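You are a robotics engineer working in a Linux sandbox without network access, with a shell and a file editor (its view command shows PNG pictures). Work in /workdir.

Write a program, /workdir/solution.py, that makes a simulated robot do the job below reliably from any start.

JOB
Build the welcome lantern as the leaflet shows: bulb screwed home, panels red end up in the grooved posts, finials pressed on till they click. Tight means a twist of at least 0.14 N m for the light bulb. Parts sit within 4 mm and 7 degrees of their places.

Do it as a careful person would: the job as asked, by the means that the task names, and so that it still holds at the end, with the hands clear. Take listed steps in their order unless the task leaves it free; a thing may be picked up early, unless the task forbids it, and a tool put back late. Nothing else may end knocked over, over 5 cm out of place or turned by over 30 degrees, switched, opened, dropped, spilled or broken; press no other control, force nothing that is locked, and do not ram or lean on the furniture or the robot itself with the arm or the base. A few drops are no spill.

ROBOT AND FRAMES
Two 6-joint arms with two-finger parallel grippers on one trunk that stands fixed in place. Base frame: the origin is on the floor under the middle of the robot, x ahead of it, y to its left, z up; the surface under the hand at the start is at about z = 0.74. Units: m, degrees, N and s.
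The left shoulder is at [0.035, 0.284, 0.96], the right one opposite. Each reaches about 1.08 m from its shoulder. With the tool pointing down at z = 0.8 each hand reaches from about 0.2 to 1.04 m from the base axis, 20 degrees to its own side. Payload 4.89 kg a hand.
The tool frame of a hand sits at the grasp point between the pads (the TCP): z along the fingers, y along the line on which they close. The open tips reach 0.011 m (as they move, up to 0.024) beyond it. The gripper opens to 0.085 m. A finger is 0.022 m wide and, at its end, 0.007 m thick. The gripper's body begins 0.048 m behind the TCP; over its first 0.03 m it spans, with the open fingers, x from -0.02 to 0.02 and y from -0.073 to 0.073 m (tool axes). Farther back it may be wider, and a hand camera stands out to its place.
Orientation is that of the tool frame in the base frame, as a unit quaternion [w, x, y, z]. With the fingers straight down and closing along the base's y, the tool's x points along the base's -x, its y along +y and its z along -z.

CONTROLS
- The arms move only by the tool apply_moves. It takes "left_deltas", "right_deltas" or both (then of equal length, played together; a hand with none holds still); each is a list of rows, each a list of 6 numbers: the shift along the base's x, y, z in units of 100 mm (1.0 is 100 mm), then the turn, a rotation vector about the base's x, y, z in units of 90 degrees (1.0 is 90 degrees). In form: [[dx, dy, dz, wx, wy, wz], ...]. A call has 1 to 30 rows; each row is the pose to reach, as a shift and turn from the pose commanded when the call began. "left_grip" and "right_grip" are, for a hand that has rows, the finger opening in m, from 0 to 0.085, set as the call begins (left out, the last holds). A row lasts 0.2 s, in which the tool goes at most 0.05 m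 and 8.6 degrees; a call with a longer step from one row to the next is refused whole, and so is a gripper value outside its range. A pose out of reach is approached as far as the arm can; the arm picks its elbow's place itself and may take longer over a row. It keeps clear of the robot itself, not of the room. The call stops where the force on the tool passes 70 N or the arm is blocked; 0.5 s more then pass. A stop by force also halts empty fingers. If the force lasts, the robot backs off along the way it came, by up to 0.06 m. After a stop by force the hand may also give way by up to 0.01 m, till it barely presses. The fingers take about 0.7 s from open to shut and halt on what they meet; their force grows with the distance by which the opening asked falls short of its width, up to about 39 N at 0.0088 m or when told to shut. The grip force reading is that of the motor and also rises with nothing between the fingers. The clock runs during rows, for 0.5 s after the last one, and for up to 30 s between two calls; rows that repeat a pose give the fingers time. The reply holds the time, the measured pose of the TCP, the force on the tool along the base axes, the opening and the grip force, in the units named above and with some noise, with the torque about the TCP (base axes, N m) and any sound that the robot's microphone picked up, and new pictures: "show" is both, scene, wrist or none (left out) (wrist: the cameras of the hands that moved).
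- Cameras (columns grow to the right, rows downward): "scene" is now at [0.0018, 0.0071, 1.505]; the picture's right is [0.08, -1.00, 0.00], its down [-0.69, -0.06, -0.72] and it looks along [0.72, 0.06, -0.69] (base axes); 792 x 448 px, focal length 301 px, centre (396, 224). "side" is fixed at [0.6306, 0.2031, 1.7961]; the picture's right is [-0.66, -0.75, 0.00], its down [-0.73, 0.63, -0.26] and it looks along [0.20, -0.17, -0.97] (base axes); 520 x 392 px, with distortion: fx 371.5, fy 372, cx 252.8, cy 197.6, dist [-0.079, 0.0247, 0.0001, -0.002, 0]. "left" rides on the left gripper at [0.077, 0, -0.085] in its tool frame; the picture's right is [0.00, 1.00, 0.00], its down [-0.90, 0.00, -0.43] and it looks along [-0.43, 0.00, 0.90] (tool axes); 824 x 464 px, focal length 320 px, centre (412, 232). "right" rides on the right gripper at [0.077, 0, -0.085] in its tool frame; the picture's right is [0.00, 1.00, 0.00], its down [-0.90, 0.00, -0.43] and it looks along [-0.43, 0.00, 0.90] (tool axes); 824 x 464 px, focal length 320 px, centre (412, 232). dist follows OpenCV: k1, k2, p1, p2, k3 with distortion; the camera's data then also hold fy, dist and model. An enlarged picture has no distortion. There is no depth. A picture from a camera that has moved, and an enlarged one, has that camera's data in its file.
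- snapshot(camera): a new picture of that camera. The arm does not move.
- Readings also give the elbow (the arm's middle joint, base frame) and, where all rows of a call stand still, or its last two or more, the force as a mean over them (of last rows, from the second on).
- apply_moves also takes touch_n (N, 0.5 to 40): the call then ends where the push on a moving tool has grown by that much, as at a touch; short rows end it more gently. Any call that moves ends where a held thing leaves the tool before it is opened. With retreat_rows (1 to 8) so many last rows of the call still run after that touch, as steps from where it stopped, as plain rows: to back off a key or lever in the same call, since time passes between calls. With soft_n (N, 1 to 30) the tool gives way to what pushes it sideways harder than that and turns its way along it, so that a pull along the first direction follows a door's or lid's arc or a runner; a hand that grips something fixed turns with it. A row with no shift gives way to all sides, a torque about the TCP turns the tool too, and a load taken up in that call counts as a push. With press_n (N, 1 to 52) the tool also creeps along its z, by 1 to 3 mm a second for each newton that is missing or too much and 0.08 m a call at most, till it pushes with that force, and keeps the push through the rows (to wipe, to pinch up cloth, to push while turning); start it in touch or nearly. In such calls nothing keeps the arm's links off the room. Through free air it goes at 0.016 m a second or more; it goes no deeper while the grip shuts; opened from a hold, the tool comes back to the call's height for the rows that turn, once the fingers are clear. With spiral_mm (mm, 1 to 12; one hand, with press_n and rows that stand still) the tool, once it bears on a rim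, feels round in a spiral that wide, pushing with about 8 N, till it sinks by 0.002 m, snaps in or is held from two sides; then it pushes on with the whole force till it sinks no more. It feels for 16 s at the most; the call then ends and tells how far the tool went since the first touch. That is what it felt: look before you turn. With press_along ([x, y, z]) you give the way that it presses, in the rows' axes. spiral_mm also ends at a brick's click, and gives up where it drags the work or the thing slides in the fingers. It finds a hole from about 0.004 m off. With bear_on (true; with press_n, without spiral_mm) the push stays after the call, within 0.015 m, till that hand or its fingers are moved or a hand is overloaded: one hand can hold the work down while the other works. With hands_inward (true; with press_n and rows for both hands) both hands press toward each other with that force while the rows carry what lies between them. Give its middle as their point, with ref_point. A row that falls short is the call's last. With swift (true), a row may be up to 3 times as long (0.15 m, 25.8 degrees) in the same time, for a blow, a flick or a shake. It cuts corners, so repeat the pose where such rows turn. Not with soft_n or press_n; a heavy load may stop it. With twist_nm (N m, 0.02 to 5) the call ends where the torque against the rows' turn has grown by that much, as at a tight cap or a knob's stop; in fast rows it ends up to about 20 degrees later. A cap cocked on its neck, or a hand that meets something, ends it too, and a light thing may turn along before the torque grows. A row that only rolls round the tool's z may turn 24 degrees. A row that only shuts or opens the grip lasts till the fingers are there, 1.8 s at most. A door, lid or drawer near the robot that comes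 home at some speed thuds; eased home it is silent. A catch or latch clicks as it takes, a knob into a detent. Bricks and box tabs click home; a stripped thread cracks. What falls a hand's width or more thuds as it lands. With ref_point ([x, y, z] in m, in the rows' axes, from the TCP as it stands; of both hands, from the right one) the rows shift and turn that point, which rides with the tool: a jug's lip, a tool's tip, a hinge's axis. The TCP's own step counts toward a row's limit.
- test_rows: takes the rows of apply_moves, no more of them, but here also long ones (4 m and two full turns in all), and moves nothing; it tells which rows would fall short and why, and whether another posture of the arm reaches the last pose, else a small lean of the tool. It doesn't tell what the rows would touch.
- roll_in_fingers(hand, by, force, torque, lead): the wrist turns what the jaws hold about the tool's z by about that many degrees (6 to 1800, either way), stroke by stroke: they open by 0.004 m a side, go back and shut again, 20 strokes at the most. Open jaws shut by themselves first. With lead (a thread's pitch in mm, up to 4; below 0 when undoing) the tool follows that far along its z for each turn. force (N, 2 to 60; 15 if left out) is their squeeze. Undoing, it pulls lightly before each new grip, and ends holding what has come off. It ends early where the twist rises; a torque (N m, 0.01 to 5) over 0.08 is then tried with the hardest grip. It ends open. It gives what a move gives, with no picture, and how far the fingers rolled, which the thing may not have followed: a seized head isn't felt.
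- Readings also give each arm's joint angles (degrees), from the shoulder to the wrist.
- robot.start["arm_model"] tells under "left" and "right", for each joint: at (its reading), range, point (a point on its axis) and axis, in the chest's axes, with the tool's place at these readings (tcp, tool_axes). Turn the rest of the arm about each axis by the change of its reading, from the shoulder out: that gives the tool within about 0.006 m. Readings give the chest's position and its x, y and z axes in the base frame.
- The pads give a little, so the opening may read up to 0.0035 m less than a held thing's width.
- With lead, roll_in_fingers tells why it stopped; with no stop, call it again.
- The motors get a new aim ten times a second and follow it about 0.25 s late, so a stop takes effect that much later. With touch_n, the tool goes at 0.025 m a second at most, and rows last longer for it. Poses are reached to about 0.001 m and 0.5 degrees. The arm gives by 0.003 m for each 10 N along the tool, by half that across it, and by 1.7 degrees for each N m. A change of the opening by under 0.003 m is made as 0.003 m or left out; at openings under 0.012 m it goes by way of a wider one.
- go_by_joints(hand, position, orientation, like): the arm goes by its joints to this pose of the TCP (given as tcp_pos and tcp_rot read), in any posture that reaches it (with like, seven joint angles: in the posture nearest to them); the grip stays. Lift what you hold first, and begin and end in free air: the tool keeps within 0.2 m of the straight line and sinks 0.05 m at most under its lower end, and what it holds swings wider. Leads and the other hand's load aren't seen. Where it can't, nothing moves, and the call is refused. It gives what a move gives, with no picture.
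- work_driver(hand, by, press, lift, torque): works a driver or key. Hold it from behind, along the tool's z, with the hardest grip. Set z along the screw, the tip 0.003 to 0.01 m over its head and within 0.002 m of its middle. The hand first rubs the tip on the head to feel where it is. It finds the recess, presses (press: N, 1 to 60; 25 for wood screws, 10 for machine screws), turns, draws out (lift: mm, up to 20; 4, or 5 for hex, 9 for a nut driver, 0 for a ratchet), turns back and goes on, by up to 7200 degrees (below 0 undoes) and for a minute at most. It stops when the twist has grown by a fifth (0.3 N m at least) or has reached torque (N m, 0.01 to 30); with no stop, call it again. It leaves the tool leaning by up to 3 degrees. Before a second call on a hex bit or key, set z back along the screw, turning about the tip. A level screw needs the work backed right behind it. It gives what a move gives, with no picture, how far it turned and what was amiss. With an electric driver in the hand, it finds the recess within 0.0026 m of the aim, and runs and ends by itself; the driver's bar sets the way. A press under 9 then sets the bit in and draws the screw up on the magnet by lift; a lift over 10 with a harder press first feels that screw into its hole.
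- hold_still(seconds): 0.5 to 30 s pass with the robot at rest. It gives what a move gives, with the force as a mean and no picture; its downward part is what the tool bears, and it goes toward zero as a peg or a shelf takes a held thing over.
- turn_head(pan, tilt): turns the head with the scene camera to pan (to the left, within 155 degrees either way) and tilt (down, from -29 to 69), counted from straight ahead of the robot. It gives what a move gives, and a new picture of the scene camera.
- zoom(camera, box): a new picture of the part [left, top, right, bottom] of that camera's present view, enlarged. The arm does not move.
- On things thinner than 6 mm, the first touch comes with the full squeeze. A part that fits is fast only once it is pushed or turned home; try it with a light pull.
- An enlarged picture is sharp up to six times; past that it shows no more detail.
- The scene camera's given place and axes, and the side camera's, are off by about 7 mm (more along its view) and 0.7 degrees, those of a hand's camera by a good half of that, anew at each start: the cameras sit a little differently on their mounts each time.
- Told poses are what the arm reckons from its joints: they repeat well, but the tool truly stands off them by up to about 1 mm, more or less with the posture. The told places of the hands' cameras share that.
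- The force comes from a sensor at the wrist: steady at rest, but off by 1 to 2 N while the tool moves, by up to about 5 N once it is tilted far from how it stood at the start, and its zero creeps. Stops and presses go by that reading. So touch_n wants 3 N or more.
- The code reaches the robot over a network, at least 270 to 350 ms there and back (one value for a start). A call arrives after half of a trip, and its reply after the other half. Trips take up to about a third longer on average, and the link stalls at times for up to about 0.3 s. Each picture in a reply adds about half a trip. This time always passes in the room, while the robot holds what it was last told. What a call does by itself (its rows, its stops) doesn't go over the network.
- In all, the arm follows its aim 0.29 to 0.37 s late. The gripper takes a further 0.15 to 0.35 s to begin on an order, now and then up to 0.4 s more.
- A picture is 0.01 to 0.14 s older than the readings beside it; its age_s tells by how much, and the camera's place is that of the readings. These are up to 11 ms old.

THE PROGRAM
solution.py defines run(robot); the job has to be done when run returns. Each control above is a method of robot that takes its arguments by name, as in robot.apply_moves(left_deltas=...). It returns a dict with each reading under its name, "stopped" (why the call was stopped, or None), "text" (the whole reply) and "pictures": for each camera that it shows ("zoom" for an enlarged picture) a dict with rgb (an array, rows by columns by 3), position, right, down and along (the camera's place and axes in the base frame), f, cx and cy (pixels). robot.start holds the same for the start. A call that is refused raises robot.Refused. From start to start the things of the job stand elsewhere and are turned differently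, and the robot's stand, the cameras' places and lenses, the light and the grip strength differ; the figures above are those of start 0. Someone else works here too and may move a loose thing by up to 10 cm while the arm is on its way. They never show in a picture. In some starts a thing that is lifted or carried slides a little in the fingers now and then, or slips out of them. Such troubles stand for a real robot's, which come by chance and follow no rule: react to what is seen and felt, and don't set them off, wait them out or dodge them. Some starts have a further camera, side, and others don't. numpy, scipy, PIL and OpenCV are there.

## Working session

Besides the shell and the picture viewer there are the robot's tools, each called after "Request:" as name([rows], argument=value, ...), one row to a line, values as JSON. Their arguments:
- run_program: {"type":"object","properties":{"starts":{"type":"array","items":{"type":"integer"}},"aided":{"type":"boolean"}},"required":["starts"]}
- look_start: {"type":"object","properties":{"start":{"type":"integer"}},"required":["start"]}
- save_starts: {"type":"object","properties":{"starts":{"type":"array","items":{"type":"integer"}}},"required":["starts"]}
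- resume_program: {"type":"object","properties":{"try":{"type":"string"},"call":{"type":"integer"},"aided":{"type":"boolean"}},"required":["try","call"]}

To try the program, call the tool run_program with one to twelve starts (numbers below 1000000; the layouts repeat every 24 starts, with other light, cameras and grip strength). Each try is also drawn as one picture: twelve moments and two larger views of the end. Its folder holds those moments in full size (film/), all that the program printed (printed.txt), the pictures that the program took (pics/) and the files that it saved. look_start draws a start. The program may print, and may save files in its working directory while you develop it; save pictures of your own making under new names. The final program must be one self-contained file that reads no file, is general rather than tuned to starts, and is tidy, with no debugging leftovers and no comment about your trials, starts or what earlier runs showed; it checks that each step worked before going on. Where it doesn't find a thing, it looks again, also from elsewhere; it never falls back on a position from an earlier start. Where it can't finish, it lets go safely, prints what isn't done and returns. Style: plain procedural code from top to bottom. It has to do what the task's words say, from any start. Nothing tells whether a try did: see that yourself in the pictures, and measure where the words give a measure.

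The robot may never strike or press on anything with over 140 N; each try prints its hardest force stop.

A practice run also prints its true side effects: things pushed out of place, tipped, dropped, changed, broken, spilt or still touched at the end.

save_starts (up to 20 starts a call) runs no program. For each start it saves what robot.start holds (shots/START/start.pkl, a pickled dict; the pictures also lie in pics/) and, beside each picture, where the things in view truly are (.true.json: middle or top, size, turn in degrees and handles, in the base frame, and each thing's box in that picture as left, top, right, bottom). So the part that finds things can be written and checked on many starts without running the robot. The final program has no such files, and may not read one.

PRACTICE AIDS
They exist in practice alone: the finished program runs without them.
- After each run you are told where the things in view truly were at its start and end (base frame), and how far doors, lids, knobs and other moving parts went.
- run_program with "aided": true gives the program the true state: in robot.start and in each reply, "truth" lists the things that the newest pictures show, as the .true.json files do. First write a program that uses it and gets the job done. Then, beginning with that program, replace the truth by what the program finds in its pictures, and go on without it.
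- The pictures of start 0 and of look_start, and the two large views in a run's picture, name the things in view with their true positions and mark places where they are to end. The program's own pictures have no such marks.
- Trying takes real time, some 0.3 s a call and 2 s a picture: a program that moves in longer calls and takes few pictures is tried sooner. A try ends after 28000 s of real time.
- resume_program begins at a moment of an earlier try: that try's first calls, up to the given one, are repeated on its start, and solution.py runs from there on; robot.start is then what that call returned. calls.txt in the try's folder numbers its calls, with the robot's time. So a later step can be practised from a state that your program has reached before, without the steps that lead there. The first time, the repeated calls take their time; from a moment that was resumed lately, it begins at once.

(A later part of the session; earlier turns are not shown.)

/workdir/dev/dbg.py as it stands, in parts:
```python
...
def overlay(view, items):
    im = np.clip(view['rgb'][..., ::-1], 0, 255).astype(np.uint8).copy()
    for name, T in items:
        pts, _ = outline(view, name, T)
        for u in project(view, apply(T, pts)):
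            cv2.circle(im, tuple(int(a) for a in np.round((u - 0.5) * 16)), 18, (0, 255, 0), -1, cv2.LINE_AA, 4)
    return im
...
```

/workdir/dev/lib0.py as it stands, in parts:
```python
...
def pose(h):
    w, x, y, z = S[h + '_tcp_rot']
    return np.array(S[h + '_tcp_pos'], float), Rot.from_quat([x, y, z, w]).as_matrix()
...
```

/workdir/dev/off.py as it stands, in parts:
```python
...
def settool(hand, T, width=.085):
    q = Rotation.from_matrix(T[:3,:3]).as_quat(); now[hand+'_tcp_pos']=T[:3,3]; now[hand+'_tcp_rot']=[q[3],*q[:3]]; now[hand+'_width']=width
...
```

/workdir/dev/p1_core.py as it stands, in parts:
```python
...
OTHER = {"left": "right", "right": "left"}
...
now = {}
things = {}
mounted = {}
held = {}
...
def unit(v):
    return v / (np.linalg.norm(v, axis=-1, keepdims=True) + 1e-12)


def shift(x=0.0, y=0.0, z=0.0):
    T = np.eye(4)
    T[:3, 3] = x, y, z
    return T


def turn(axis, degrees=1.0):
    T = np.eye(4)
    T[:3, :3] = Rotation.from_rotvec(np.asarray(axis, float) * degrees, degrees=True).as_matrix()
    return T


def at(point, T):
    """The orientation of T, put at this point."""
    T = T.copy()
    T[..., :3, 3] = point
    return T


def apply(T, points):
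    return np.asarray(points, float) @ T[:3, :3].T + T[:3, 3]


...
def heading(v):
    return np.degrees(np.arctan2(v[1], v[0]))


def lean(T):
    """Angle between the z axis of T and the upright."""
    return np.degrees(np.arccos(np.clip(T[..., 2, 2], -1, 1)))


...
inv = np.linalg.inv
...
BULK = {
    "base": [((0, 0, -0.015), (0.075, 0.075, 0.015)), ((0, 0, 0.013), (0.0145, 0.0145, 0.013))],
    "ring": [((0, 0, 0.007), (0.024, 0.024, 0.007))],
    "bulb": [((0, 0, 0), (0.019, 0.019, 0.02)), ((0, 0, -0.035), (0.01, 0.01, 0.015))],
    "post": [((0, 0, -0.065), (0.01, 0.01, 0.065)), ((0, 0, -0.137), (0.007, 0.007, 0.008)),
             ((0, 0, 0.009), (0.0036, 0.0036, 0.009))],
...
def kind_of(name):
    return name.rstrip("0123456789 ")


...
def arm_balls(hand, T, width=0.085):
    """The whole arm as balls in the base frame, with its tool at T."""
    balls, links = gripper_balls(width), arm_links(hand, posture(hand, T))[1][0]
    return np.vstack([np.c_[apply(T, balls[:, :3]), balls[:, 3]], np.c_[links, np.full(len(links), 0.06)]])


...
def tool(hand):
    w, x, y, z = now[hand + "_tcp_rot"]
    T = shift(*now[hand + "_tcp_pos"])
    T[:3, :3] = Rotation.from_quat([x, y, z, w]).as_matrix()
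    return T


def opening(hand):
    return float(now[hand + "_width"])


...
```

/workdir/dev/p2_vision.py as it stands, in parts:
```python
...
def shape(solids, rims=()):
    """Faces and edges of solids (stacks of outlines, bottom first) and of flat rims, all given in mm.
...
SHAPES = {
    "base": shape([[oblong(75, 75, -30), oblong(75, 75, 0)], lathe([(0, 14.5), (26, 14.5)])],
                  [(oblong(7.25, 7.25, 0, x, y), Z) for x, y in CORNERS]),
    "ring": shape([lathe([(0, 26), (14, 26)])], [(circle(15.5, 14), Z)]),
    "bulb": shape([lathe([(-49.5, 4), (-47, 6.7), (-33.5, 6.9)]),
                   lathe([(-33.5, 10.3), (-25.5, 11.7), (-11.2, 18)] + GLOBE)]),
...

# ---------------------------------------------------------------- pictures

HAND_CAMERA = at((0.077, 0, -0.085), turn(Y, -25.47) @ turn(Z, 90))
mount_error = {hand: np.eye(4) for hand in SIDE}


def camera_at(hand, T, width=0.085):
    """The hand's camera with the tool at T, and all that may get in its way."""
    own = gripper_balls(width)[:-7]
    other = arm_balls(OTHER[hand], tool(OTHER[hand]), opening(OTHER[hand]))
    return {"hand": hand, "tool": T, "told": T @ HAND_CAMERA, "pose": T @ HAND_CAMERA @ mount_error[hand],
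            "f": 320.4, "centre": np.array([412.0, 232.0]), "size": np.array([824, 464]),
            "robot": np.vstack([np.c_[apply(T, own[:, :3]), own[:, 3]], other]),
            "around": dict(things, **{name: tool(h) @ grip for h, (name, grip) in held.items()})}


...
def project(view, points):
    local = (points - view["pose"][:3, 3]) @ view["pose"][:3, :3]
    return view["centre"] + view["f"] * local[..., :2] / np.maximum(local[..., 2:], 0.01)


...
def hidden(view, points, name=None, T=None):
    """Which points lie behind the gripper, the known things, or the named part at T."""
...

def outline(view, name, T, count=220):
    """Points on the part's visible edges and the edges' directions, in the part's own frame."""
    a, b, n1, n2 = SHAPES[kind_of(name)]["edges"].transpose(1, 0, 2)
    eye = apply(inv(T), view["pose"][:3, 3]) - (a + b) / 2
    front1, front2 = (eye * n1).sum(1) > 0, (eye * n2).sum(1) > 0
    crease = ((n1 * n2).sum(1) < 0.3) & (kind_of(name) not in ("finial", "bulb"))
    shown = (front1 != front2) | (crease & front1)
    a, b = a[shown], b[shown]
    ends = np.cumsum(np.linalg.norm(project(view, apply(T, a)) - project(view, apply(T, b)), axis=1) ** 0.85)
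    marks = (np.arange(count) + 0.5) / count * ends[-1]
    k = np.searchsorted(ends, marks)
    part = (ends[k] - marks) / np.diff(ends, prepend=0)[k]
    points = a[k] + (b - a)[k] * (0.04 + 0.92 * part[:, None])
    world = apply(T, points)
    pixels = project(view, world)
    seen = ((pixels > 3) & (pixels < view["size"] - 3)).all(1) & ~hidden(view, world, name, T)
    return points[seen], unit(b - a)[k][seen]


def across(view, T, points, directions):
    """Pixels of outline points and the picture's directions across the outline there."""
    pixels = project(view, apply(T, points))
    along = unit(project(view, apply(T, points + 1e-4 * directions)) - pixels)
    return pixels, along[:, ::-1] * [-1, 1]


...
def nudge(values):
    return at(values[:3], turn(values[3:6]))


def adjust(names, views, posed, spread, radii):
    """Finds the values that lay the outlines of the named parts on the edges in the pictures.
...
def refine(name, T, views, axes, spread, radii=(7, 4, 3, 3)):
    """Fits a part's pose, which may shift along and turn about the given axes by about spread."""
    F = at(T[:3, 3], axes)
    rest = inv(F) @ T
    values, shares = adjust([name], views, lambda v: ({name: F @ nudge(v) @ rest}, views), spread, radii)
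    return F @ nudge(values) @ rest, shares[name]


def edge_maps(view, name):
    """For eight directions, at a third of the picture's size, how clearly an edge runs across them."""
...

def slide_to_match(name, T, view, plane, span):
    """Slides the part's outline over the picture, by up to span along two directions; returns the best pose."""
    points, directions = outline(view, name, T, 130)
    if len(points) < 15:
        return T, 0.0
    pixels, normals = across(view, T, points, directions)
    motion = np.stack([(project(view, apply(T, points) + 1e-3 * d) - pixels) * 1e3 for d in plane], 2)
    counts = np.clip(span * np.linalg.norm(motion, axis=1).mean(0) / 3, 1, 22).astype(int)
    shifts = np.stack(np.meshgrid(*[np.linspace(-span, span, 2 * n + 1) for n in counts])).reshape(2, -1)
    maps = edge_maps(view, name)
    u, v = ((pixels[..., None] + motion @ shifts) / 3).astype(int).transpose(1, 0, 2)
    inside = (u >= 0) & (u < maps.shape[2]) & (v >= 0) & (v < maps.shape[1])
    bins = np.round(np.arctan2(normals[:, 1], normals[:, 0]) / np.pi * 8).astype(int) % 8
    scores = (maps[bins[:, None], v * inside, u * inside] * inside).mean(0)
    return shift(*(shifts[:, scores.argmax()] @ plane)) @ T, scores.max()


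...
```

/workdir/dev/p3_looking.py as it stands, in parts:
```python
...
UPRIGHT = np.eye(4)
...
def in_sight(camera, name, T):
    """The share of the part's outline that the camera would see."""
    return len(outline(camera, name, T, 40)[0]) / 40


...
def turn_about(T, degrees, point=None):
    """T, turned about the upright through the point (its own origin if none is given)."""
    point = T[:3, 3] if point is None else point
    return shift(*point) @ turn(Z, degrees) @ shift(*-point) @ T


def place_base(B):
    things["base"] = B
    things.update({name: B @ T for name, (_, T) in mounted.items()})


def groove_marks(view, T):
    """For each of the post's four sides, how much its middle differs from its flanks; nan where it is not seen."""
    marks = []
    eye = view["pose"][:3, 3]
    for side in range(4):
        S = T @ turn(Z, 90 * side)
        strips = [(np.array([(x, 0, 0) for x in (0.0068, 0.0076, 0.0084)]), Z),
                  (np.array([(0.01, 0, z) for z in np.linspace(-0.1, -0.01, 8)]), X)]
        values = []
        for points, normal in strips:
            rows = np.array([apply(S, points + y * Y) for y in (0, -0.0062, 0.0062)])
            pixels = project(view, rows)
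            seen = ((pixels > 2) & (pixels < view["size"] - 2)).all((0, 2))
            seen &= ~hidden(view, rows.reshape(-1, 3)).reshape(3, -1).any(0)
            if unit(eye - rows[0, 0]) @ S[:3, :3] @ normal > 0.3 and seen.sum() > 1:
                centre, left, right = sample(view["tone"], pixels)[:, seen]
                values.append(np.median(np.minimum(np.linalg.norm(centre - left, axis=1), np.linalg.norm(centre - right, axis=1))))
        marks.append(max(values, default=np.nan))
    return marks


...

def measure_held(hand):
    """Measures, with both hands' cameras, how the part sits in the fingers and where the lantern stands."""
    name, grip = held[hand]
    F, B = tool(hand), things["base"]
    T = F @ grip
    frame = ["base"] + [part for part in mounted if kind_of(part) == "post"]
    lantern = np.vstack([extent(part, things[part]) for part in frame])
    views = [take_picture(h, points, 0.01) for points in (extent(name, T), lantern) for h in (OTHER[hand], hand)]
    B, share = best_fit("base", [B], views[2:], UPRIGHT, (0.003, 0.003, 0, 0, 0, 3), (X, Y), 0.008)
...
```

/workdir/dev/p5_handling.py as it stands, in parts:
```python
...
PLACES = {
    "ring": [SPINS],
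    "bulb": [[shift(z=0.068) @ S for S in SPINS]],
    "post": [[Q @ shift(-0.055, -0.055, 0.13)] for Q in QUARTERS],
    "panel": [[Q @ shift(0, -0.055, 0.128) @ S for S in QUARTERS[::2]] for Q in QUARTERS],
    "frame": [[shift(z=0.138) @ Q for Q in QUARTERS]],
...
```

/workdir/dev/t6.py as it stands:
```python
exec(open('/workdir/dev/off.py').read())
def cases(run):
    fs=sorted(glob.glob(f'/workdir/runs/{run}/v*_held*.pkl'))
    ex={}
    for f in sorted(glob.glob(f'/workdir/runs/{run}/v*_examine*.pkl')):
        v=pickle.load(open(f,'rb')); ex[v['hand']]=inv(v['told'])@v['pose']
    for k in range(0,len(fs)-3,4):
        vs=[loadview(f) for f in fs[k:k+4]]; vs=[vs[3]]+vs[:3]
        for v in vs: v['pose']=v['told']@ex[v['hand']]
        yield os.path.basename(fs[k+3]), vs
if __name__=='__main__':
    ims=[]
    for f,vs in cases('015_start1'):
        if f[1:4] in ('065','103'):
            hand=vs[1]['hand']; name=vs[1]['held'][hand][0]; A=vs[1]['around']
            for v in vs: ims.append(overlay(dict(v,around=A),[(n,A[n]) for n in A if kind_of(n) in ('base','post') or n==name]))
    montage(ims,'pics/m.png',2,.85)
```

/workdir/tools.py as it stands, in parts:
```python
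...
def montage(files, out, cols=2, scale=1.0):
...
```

View /workdir/pics/m.png

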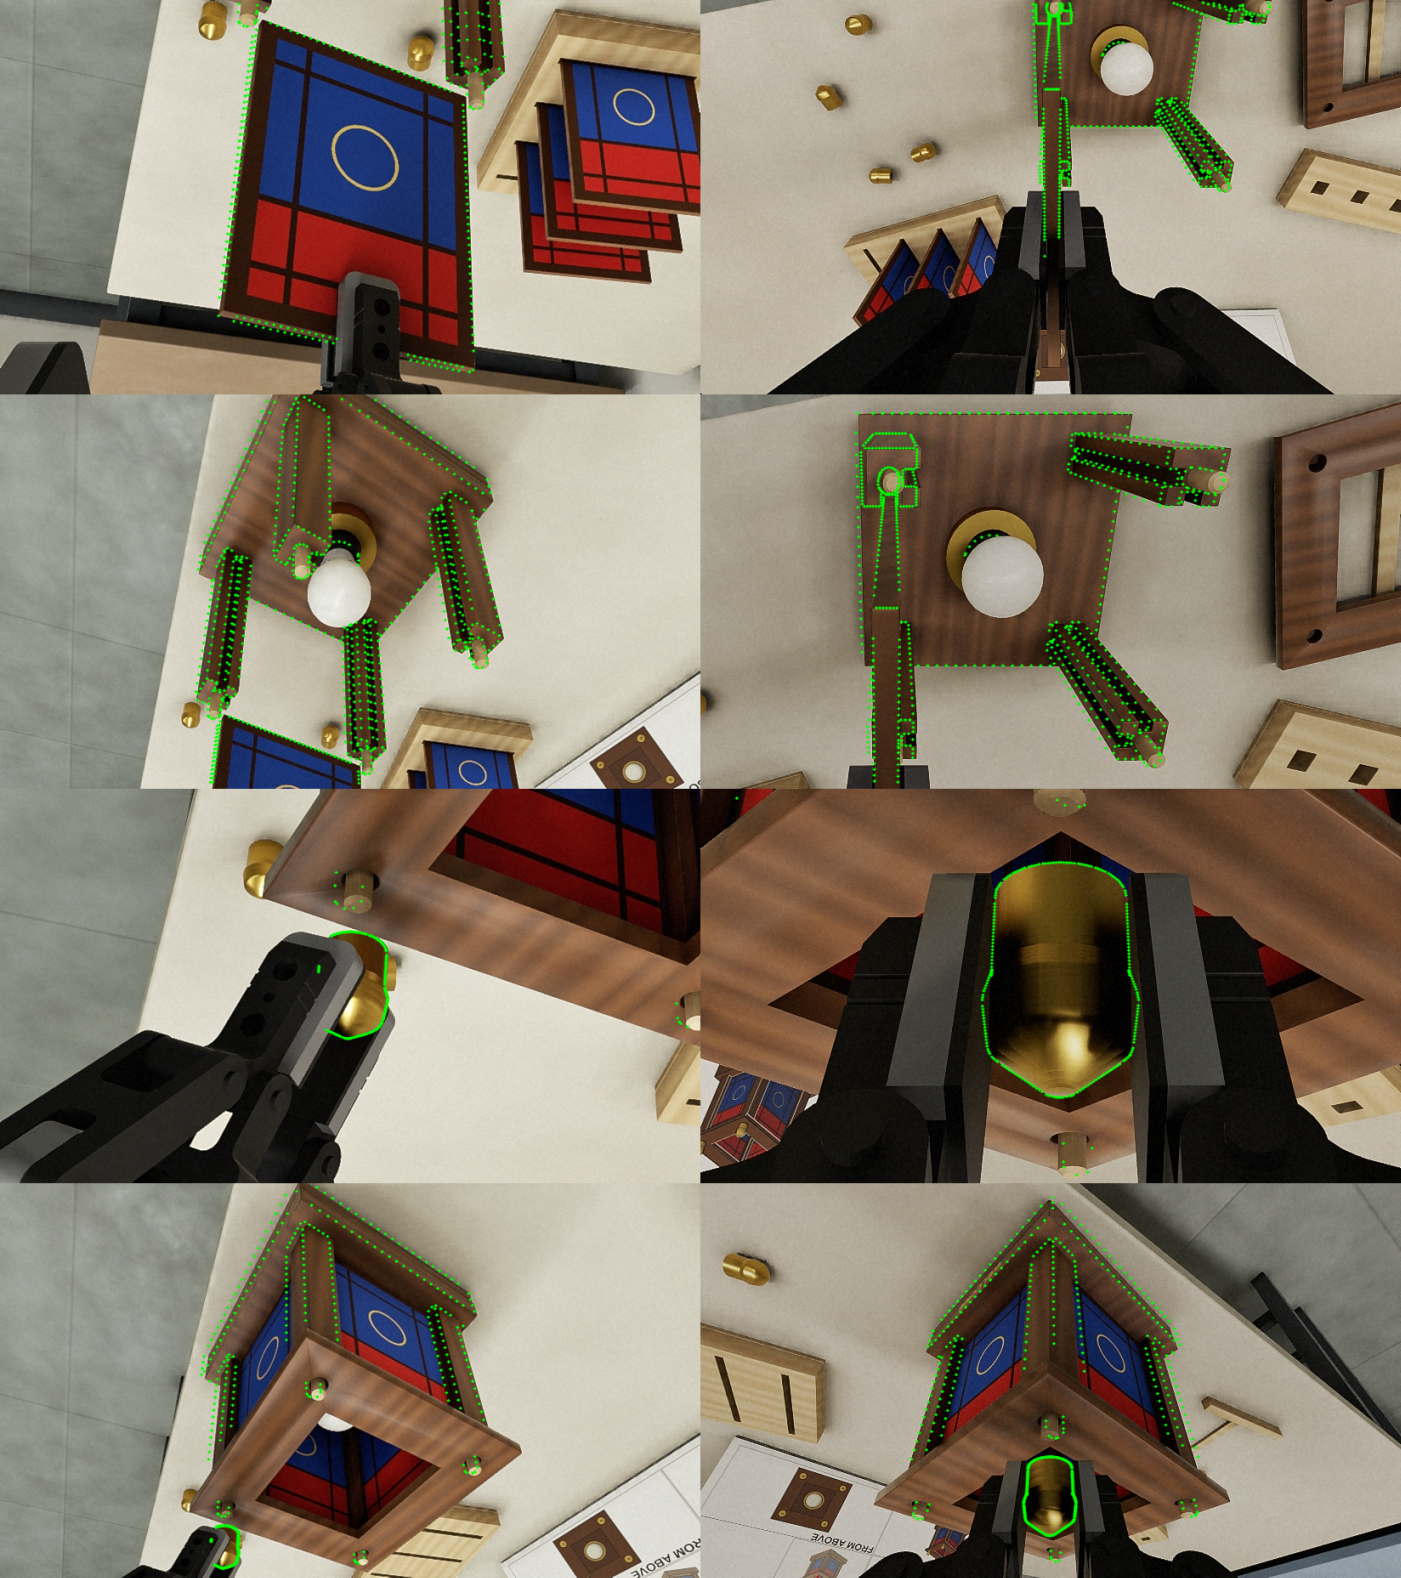

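```bash
cd /workdir && cp -r dev dev_v1 && python3 - <<'E'
s=open('/workdir/dev/p2_vision.py').read()
s=s.replace('''    other = arm_balls(OTHER[hand], tool(OTHER[hand]), opening(OTHER[hand]))
    return {''','''    other = arm_balls(OTHER[hand], tool(OTHER[hand]), opening(OTHER[hand]))
    return {''')
s=s.replace('''            "robot": np.vstack([np.c_[apply(T, own[:, :3]), own[:, 3]], other]),
            "around": dict(things, **{name: tool(h) @ grip for h, (name, grip) in held.items()})}
''','''            "robot": np.vstack([np.c_[apply(T, own[:, :3]), own[:, 3]], other]), "around": scenery()}
''')
s=s.replace('''def camera_at(hand, T, width=0.085):''','''def scenery():
    """The things that may hide others. Mounted parts count as one with the base."""
    loose = {name: T for name, T in things.items() if name not in mounted}
    return dict(loose, **{name: tool(hand) @ grip for hand, (name, grip) in held.items()})


def camera_at(hand, T, width=0.085):''')
s=s.replace('''

# ---------------------------------------------------------------- pictures
''','''BARE_BASE = SHAPES["base"]


def place_base(B):
    """Notes where the base stands. Its shape takes in what is mounted: all faces, and the edges of the posts."""
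    things["base"] = B
    things.update({name: B @ T for name, (_, T) in mounted.items()})
    parts = [(kind_of(name), SHAPES[kind_of(name)], T) for name, (_, T) in mounted.items()]
    edges = [np.concatenate([apply(T, part["edges"][:, :2]), part["edges"][:, 2:] @ T[:3, :3].T], 1)
             for kind, part, T in parts if kind == "post"]
    SHAPES["base"] = {"faces": np.vstack([BARE_BASE["faces"]] + [apply(T, part["faces"]) for _, part, T in parts]),
                      "normals": np.vstack([BARE_BASE["normals"]] + [part["normals"] @ T[:3, :3].T for _, part, T in parts]),
                      "edges": np.vstack([BARE_BASE["edges"]] + edges)}


# ---------------------------------------------------------------- pictures
''')
old=s[s.index('def outline('):s.index('def across(')]
new='''def outline(view, name, T, count=2400, most=240):
    """Points on the part's visible edges and the edges' directions, in the part's own frame.

    So many points are spread over all of the outline; of those in the picture, no more than most are looked at.
    """
    a, b, n1, n2 = SHAPES[kind_of(name)]["edges"].transpose(1, 0, 2)
    eye = apply(inv(T), view["pose"][:3, 3]) - (a + b) / 2
    front1, front2 = (eye * n1).sum(1) > 0, (eye * n2).sum(1) > 0
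    crease = ((n1 * n2).sum(1) < 0.3) & (kind_of(name) not in ("finial", "bulb"))
    shown = (front1 != front2) | (crease & front1)
    a, b = a[shown], b[shown]
    ends = np.cumsum(np.linalg.norm(project(view, apply(T, a)) - project(view, apply(T, b)), axis=1) ** 0.8 + 1e-6)
    marks = (np.arange(count) + 0.5) / count * ends[-1]
    k = np.searchsorted(ends, marks)
    part = (ends[k] - marks) / np.diff(ends, prepend=0)[k]
    points = a[k] + (b - a)[k] * (0.04 + 0.92 * part[:, None])
    pixels = project(view, apply(T, points))
    seen = np.flatnonzero(((pixels > 3) & (pixels < view["size"] - 3)).all(1))
    seen = seen[::len(seen) // (most * (3 if name == "base" and mounted else 1) + 1) + 1]
    seen = seen[~hidden(view, apply(T, points[seen]), name, T)]
    return points[seen], unit(b - a)[k[seen]]


'''
s=s.replace(old,new)
old=s[s.index('def slide_to_match('):]
new='''def slide_to_match(name, T, views, plane, span):
    """Slides the part's outline over the pictures, by up to span along two directions; returns the best pose."""
    sights = []
    for view in views:
        points, directions = outline(view, name, T, most=130)
        if len(points) > 12:
            pixels, normals = across(view, T, points, directions)
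            motion = np.stack([(project(view, apply(T, points) + 1e-3 * d) - pixels) * 1e3 for d in plane], 2)
            sights.append((edge_maps(view, name), pixels, normals, motion))
    if not sights:
        return T, 0.0
    speeds = np.max([np.linalg.norm(sight[3], axis=1).mean(0) for sight in sights], 0)
    counts = np.clip(span * speeds / 3, 1, 22).astype(int)
    shifts = np.stack(np.meshgrid(*[np.linspace(-span, span, 2 * n + 1) for n in counts])).reshape(2, -1)
    scores = []
    for maps, pixels, normals, motion in sights:
        u, v = ((pixels[..., None] + motion @ shifts) / 3).astype(int).transpose(1, 0, 2)
        inside = (u >= 0) & (u < maps.shape[2]) & (v >= 0) & (v < maps.shape[1])
        bins = np.round(np.arctan2(normals[:, 1], normals[:, 0]) / np.pi * 8).astype(int) % 8
        scores.append(maps[bins[:, None], v * inside, u * inside] * inside)
    scores = np.vstack(scores).mean(0)
    return shift(*(shifts[:, scores.argmax()] @ plane)) @ T, scores.max()


def best_fit(name, guesses, views, axes, spread, plane, span, tries=3):
    """Of several guessed poses, the one that fits the pictures best, refined; and how well it fits.

    The first guess is also tried as it is.
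    """
    matches = sorted((slide_to_match(name, T, views, np.array(plane), span) for T in guesses), key=lambda m: -m[1])
    starts = [guesses[0]] + [T for T, _ in matches[:tries]]
    return max((refine(name, T, views, axes, spread) for T in starts), key=lambda fit: fit[1])
'''
s=s.replace(old,new)
open('/workdir/dev/p2_vision.py','w').write(s)

s=open('/workdir/dev/p3_looking.py').read()
old=s[s.index('def place_base('):s.index('def groove_marks(')]
s=s.replace(old,'')
s=s.replace('len(outline(camera, name, T, 40)[0]) / 40','len(outline(camera, name, T, 40)[0]) / 40')
old=s[s.index('def measure_held('):]
new='''def fit_base(view, span=0.005):
    B = things["base"]
    return best_fit("base", [turn_about(B, a) for a in (0, -1.5, 1.5)], [view], UPRIGHT,
                    (0.003, 0.003, 0.001, 0, 0, 2), (X, Y), span, 2)


def fit_held(hand, views):
    """From pictures of the held part and of the lantern by both cameras: the poses of both, and how well they fit."""
    name, grip = held[hand]
    F = tool(hand)
    (theirs, their_share), (own, own_share) = fit_base(views[2]), fit_base(views[3])
    offset = own[:3, 3] - theirs[:3, 3]
    if min(their_share, own_share) < 0.5 or np.linalg.norm(offset) > 0.004:
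        own, offset = own if own_share > their_share else theirs, np.zeros(3)
    B = at(own[:3, 3] * [1, 1, 0] + things["base"][2, 3] * Z, own)

    def cameras(change):
        return [dict(view, pose=shift(*(offset + change) * (view["hand"] != hand)) @ view["pose"],
                     around=dict(view["around"], base=B)) for view in views]

    pivot = F @ shift(z=0.012)
    guesses = [pivot @ turn(Y, a) @ inv(pivot) @ F @ grip for a in (0, -3, 3, -7, 7, -12, 12)]
    spread = [0.003, 0.0005, 0.003, 0.5, 3, 0.7]
    found, _ = best_fit(name, guesses, cameras(0)[:2], F, spread, (F[:3, 0], F[:3, 2]), 0.009)

    def posed(values):
        return ({"base": turn_about(shift(*values[6:8]) @ B, values[8]),
                 name: pivot @ nudge(values[:6]) @ inv(pivot) @ found}, cameras(values[9:]))

    values, shares = adjust(["base", name], views, posed, spread + [0.001, 0.001, 1] + [0.0008] * 3, (5, 3, 3))
    now['fit'] = (posed(values)[1], (offset + values[9:]) * 1000, own_share, their_share)
    return posed(values)[0], shares
'''
s=s.replace(old,new)
open('/workdir/dev/p3_looking.py','w').write(s)
E
cat > dev/t7.py <<'E'
__name__='x'
exec(open('/workdir/dev/t6.py').read())
import time
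def shrink(v,k):
    rgb=cv2.resize(v['rgb'],None,fx=k,fy=k,interpolation=cv2.INTER_AREA)
    return dict(v,rgb=rgb,tone=np.sqrt(cv2.GaussianBlur(rgb,(0,0),.8)),f=v['f']*k,centre=v['centre']*k,size=np.array(rgb.shape[1::-1]))
rng=np.random.default_rng(0); ims=[]
for f,vs in cases(sys.argv[1]):
    hand=vs[1]['hand']; name,grip=vs[1]['held'][hand]; A=vs[1]['around']; B=A['base']
    things.clear(); things.update({k:T for k,T in A.items() if k!=name}); mounted.clear(); held.clear(); held[hand]=(name,grip)
    for k,T in things.items():
        if k!='base' and kind_of(k) in PLACES and np.linalg.norm(T[:2,3]-B[:2,3])<.08: mounted[k]=(0,inv(B)@T)
    place_base(shift(*rng.normal(size=2)*.001)@B)
    for v in vs: settool(v['hand'],v['tool'])
    vs=[dict(v,around=scenery()) for v in vs]
    if 'finial' in name: vs=[shrink(v,.6) for v in vs[:2]]+vs[2:]
    t0=time.time(); poses,sh=fit_held(hand,vs); cams,off,s1,s2=now['fit']
    now['truth']=vs[0]['truth']
    c=apply(poses[name],{'post':(0,0,-.064),'bulb':(0,0,-.0145)}.get(kind_of(name),BULK[kind_of(name)][0][0]))
    t=min((t for t in now['truth'] if kind_of(name) in t['name']),key=lambda t:np.linalg.norm(t['centre']-c))
    print(f[1:-4].ljust(16),hand[0],(poses['base'][:2,3]*1000).round(1),'%.1f'%heading(poses['base'][:,0]),'off',off.round(1),'sh %.2f %.2f %.2f %.2f'%(s1,s2,sh['base'],sh[name]),'err',((c-t['centre'])*1000).round(1),'lean %.1f/%d'%(lean(poses[name]),t['tilt']),'%.1fs'%(time.time()-t0))
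    if f[1:4] in sys.argv[2:]: ims+=[overlay(dict(v,around=dict(v['around'],**poses)),poses.items()) for v in cams]
if ims: montage(ims,'pics/m.png',2,.85)
E
python3 dev/t7.py 015_start1 103 119
```

```text
025_heldring     l [6.806e+02 2.000e-01] -8.4 off [-0.6 -1.8  0.2] sh 0.92 0.85 0.87 0.85 err [ 0.5 -1.3  0.2] lean 0.1/0 0.5s
031_heldbulb     r [680.7   1.6] -8.4 off [-0.2  1.3  0.3] sh 0.93 0.83 0.89 0.82 err [0.5 0.2 0.3] lean 1.7/2 0.8s
037_heldpost0    l [ 6.801e+02 -1.000e-01] -9.9 off [ 0.  -1.  -0.6] sh 0.90 0.90 0.92 0.86 err [-0.  -1.2 -0.3] lean 0.7/1 1.2s
043_heldpost1    l [679.5   0. ] -10.0 off [-0.6 -2.   0.5] sh 0.89 0.86 0.89 0.81 err [-0.3 -0.8  0.9] lean 0.6/1 1.3s
047_heldpost1    l [ 6.796e+02 -1.000e-01] -10.0 off [-0.5 -2.1  0.3] sh 0.89 0.85 0.89 0.82 err [-0.1 -1.6  1. ] lean 0.3/0 1.3s
053_heldpost2    l [ 6.804e+02 -3.000e-01] -9.9 off [ 0.2 -1.6 -0.5] sh 0.86 0.84 0.84 0.83 err [-0.2 -1.1  0.4] lean 0.8/1 1.6s
059_heldpost3    l [6.793e+02 3.000e-01] -10.0 off [-0.4 -1.3 -0.2] sh 0.86 0.84 0.83 0.85 err [-0.1 -1.5  0.5] lean 0.2/0 1.6s
065_heldpanel0   r [679.6   2.3] -10.0 off [-0.6  2.4  0.6] sh 0.81 0.81 0.82 0.82 err [-0.4  0.4  0.8] lean 0.7/1 1.7s
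069_heldpanel0   r [679.5   1.9] -10.0 off [-0.7  2.1  0.7] sh 0.80 0.81 0.81 0.82 err [-0.5  0.1  0.3] lean 0.3/0 1.7s
075_heldpanel1   r [679.8   1.8] -9.8 off [-0.   1.3 -0. ] sh 0.87 0.83 0.84 0.87 err [ 0.6  0.3 -0.2] lean 0.8/1 1.8s
079_heldpanel1   r [679.6   1.5] -9.8 off [-0.3  0.8 -0.1] sh 0.85 0.84 0.84 0.87 err [-0.5 -0.2 -0. ] lean 0.1/0 1.7s
085_heldpanel2   r [679.8   1.6] -9.9 off [-1.   1.7  0.6] sh 0.85 0.83 0.81 0.80 err [-0.2 -0.2  0.5] lean 0.5/0 1.7s
091_heldpanel3   r [680.    1.6] -9.9 off [-0.2  1.6  0.4] sh 0.80 0.84 0.81 0.79 err [0.4 0.5 0.8] lean 0.9/1 1.7s
097_heldframe    l [679.9   0.8] -9.9 off [-0.4 -1.4 -0.1] sh 0.79 0.84 0.84 0.85 err [-0.5 -0.4  0.6] lean 0.3/0 1.9s
103_heldfinial0  r [680.2   1.2] -9.9 off [-0.2  1.2  0.7] sh 0.87 0.85 0.84 0.79 err [ 0.  -0.6  0.1] lean 0.4/1 1.9s
107_heldfinial0  r [680.4   1.4] -9.9 off [-0.   1.4  1.2] sh 0.81 0.86 0.83 0.78 err [-0.2 -0.7  0.8] lean 0.8/1 1.9s
111_heldfinial0  r [680.4   1.5] -9.9 off [-0.   1.5  0.8] sh 0.84 0.84 0.81 0.79 err [ 0.3  0.  -0.1] lean 1.4/0 1.9s
119_heldfinial1  r [679.5   1.9] -10.0 off [-1.4  1.8  0.4] sh 0.68 0.78 0.75 0.82 err [ 0.5  0.8 -0.8] lean 0.8/1 1.5s
123_heldfinial1  r [679.5   1.9] -10.0 off [-1.4  1.9  0.5] sh 0.70 0.80 0.77 0.82 err [ 0.4 -0.2 -0.7] lean 0.5/1 1.6s
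127_heldfinial1  r [679.5   1.9] -10.0 off [-1.5  1.8  0.5] sh 0.68 0.79 0.77 0.81 err [ 0.4 -0.2 -0.7] lean 0.8/1 1.6s
131_heldfinial1  r [679.5   1.9] -10.0 off [-1.4  1.8  0.6] sh 0.67 0.80 0.77 0.81 err [ 0.4 -0.2 -0.7] lean 0.8/1 1.5s
```

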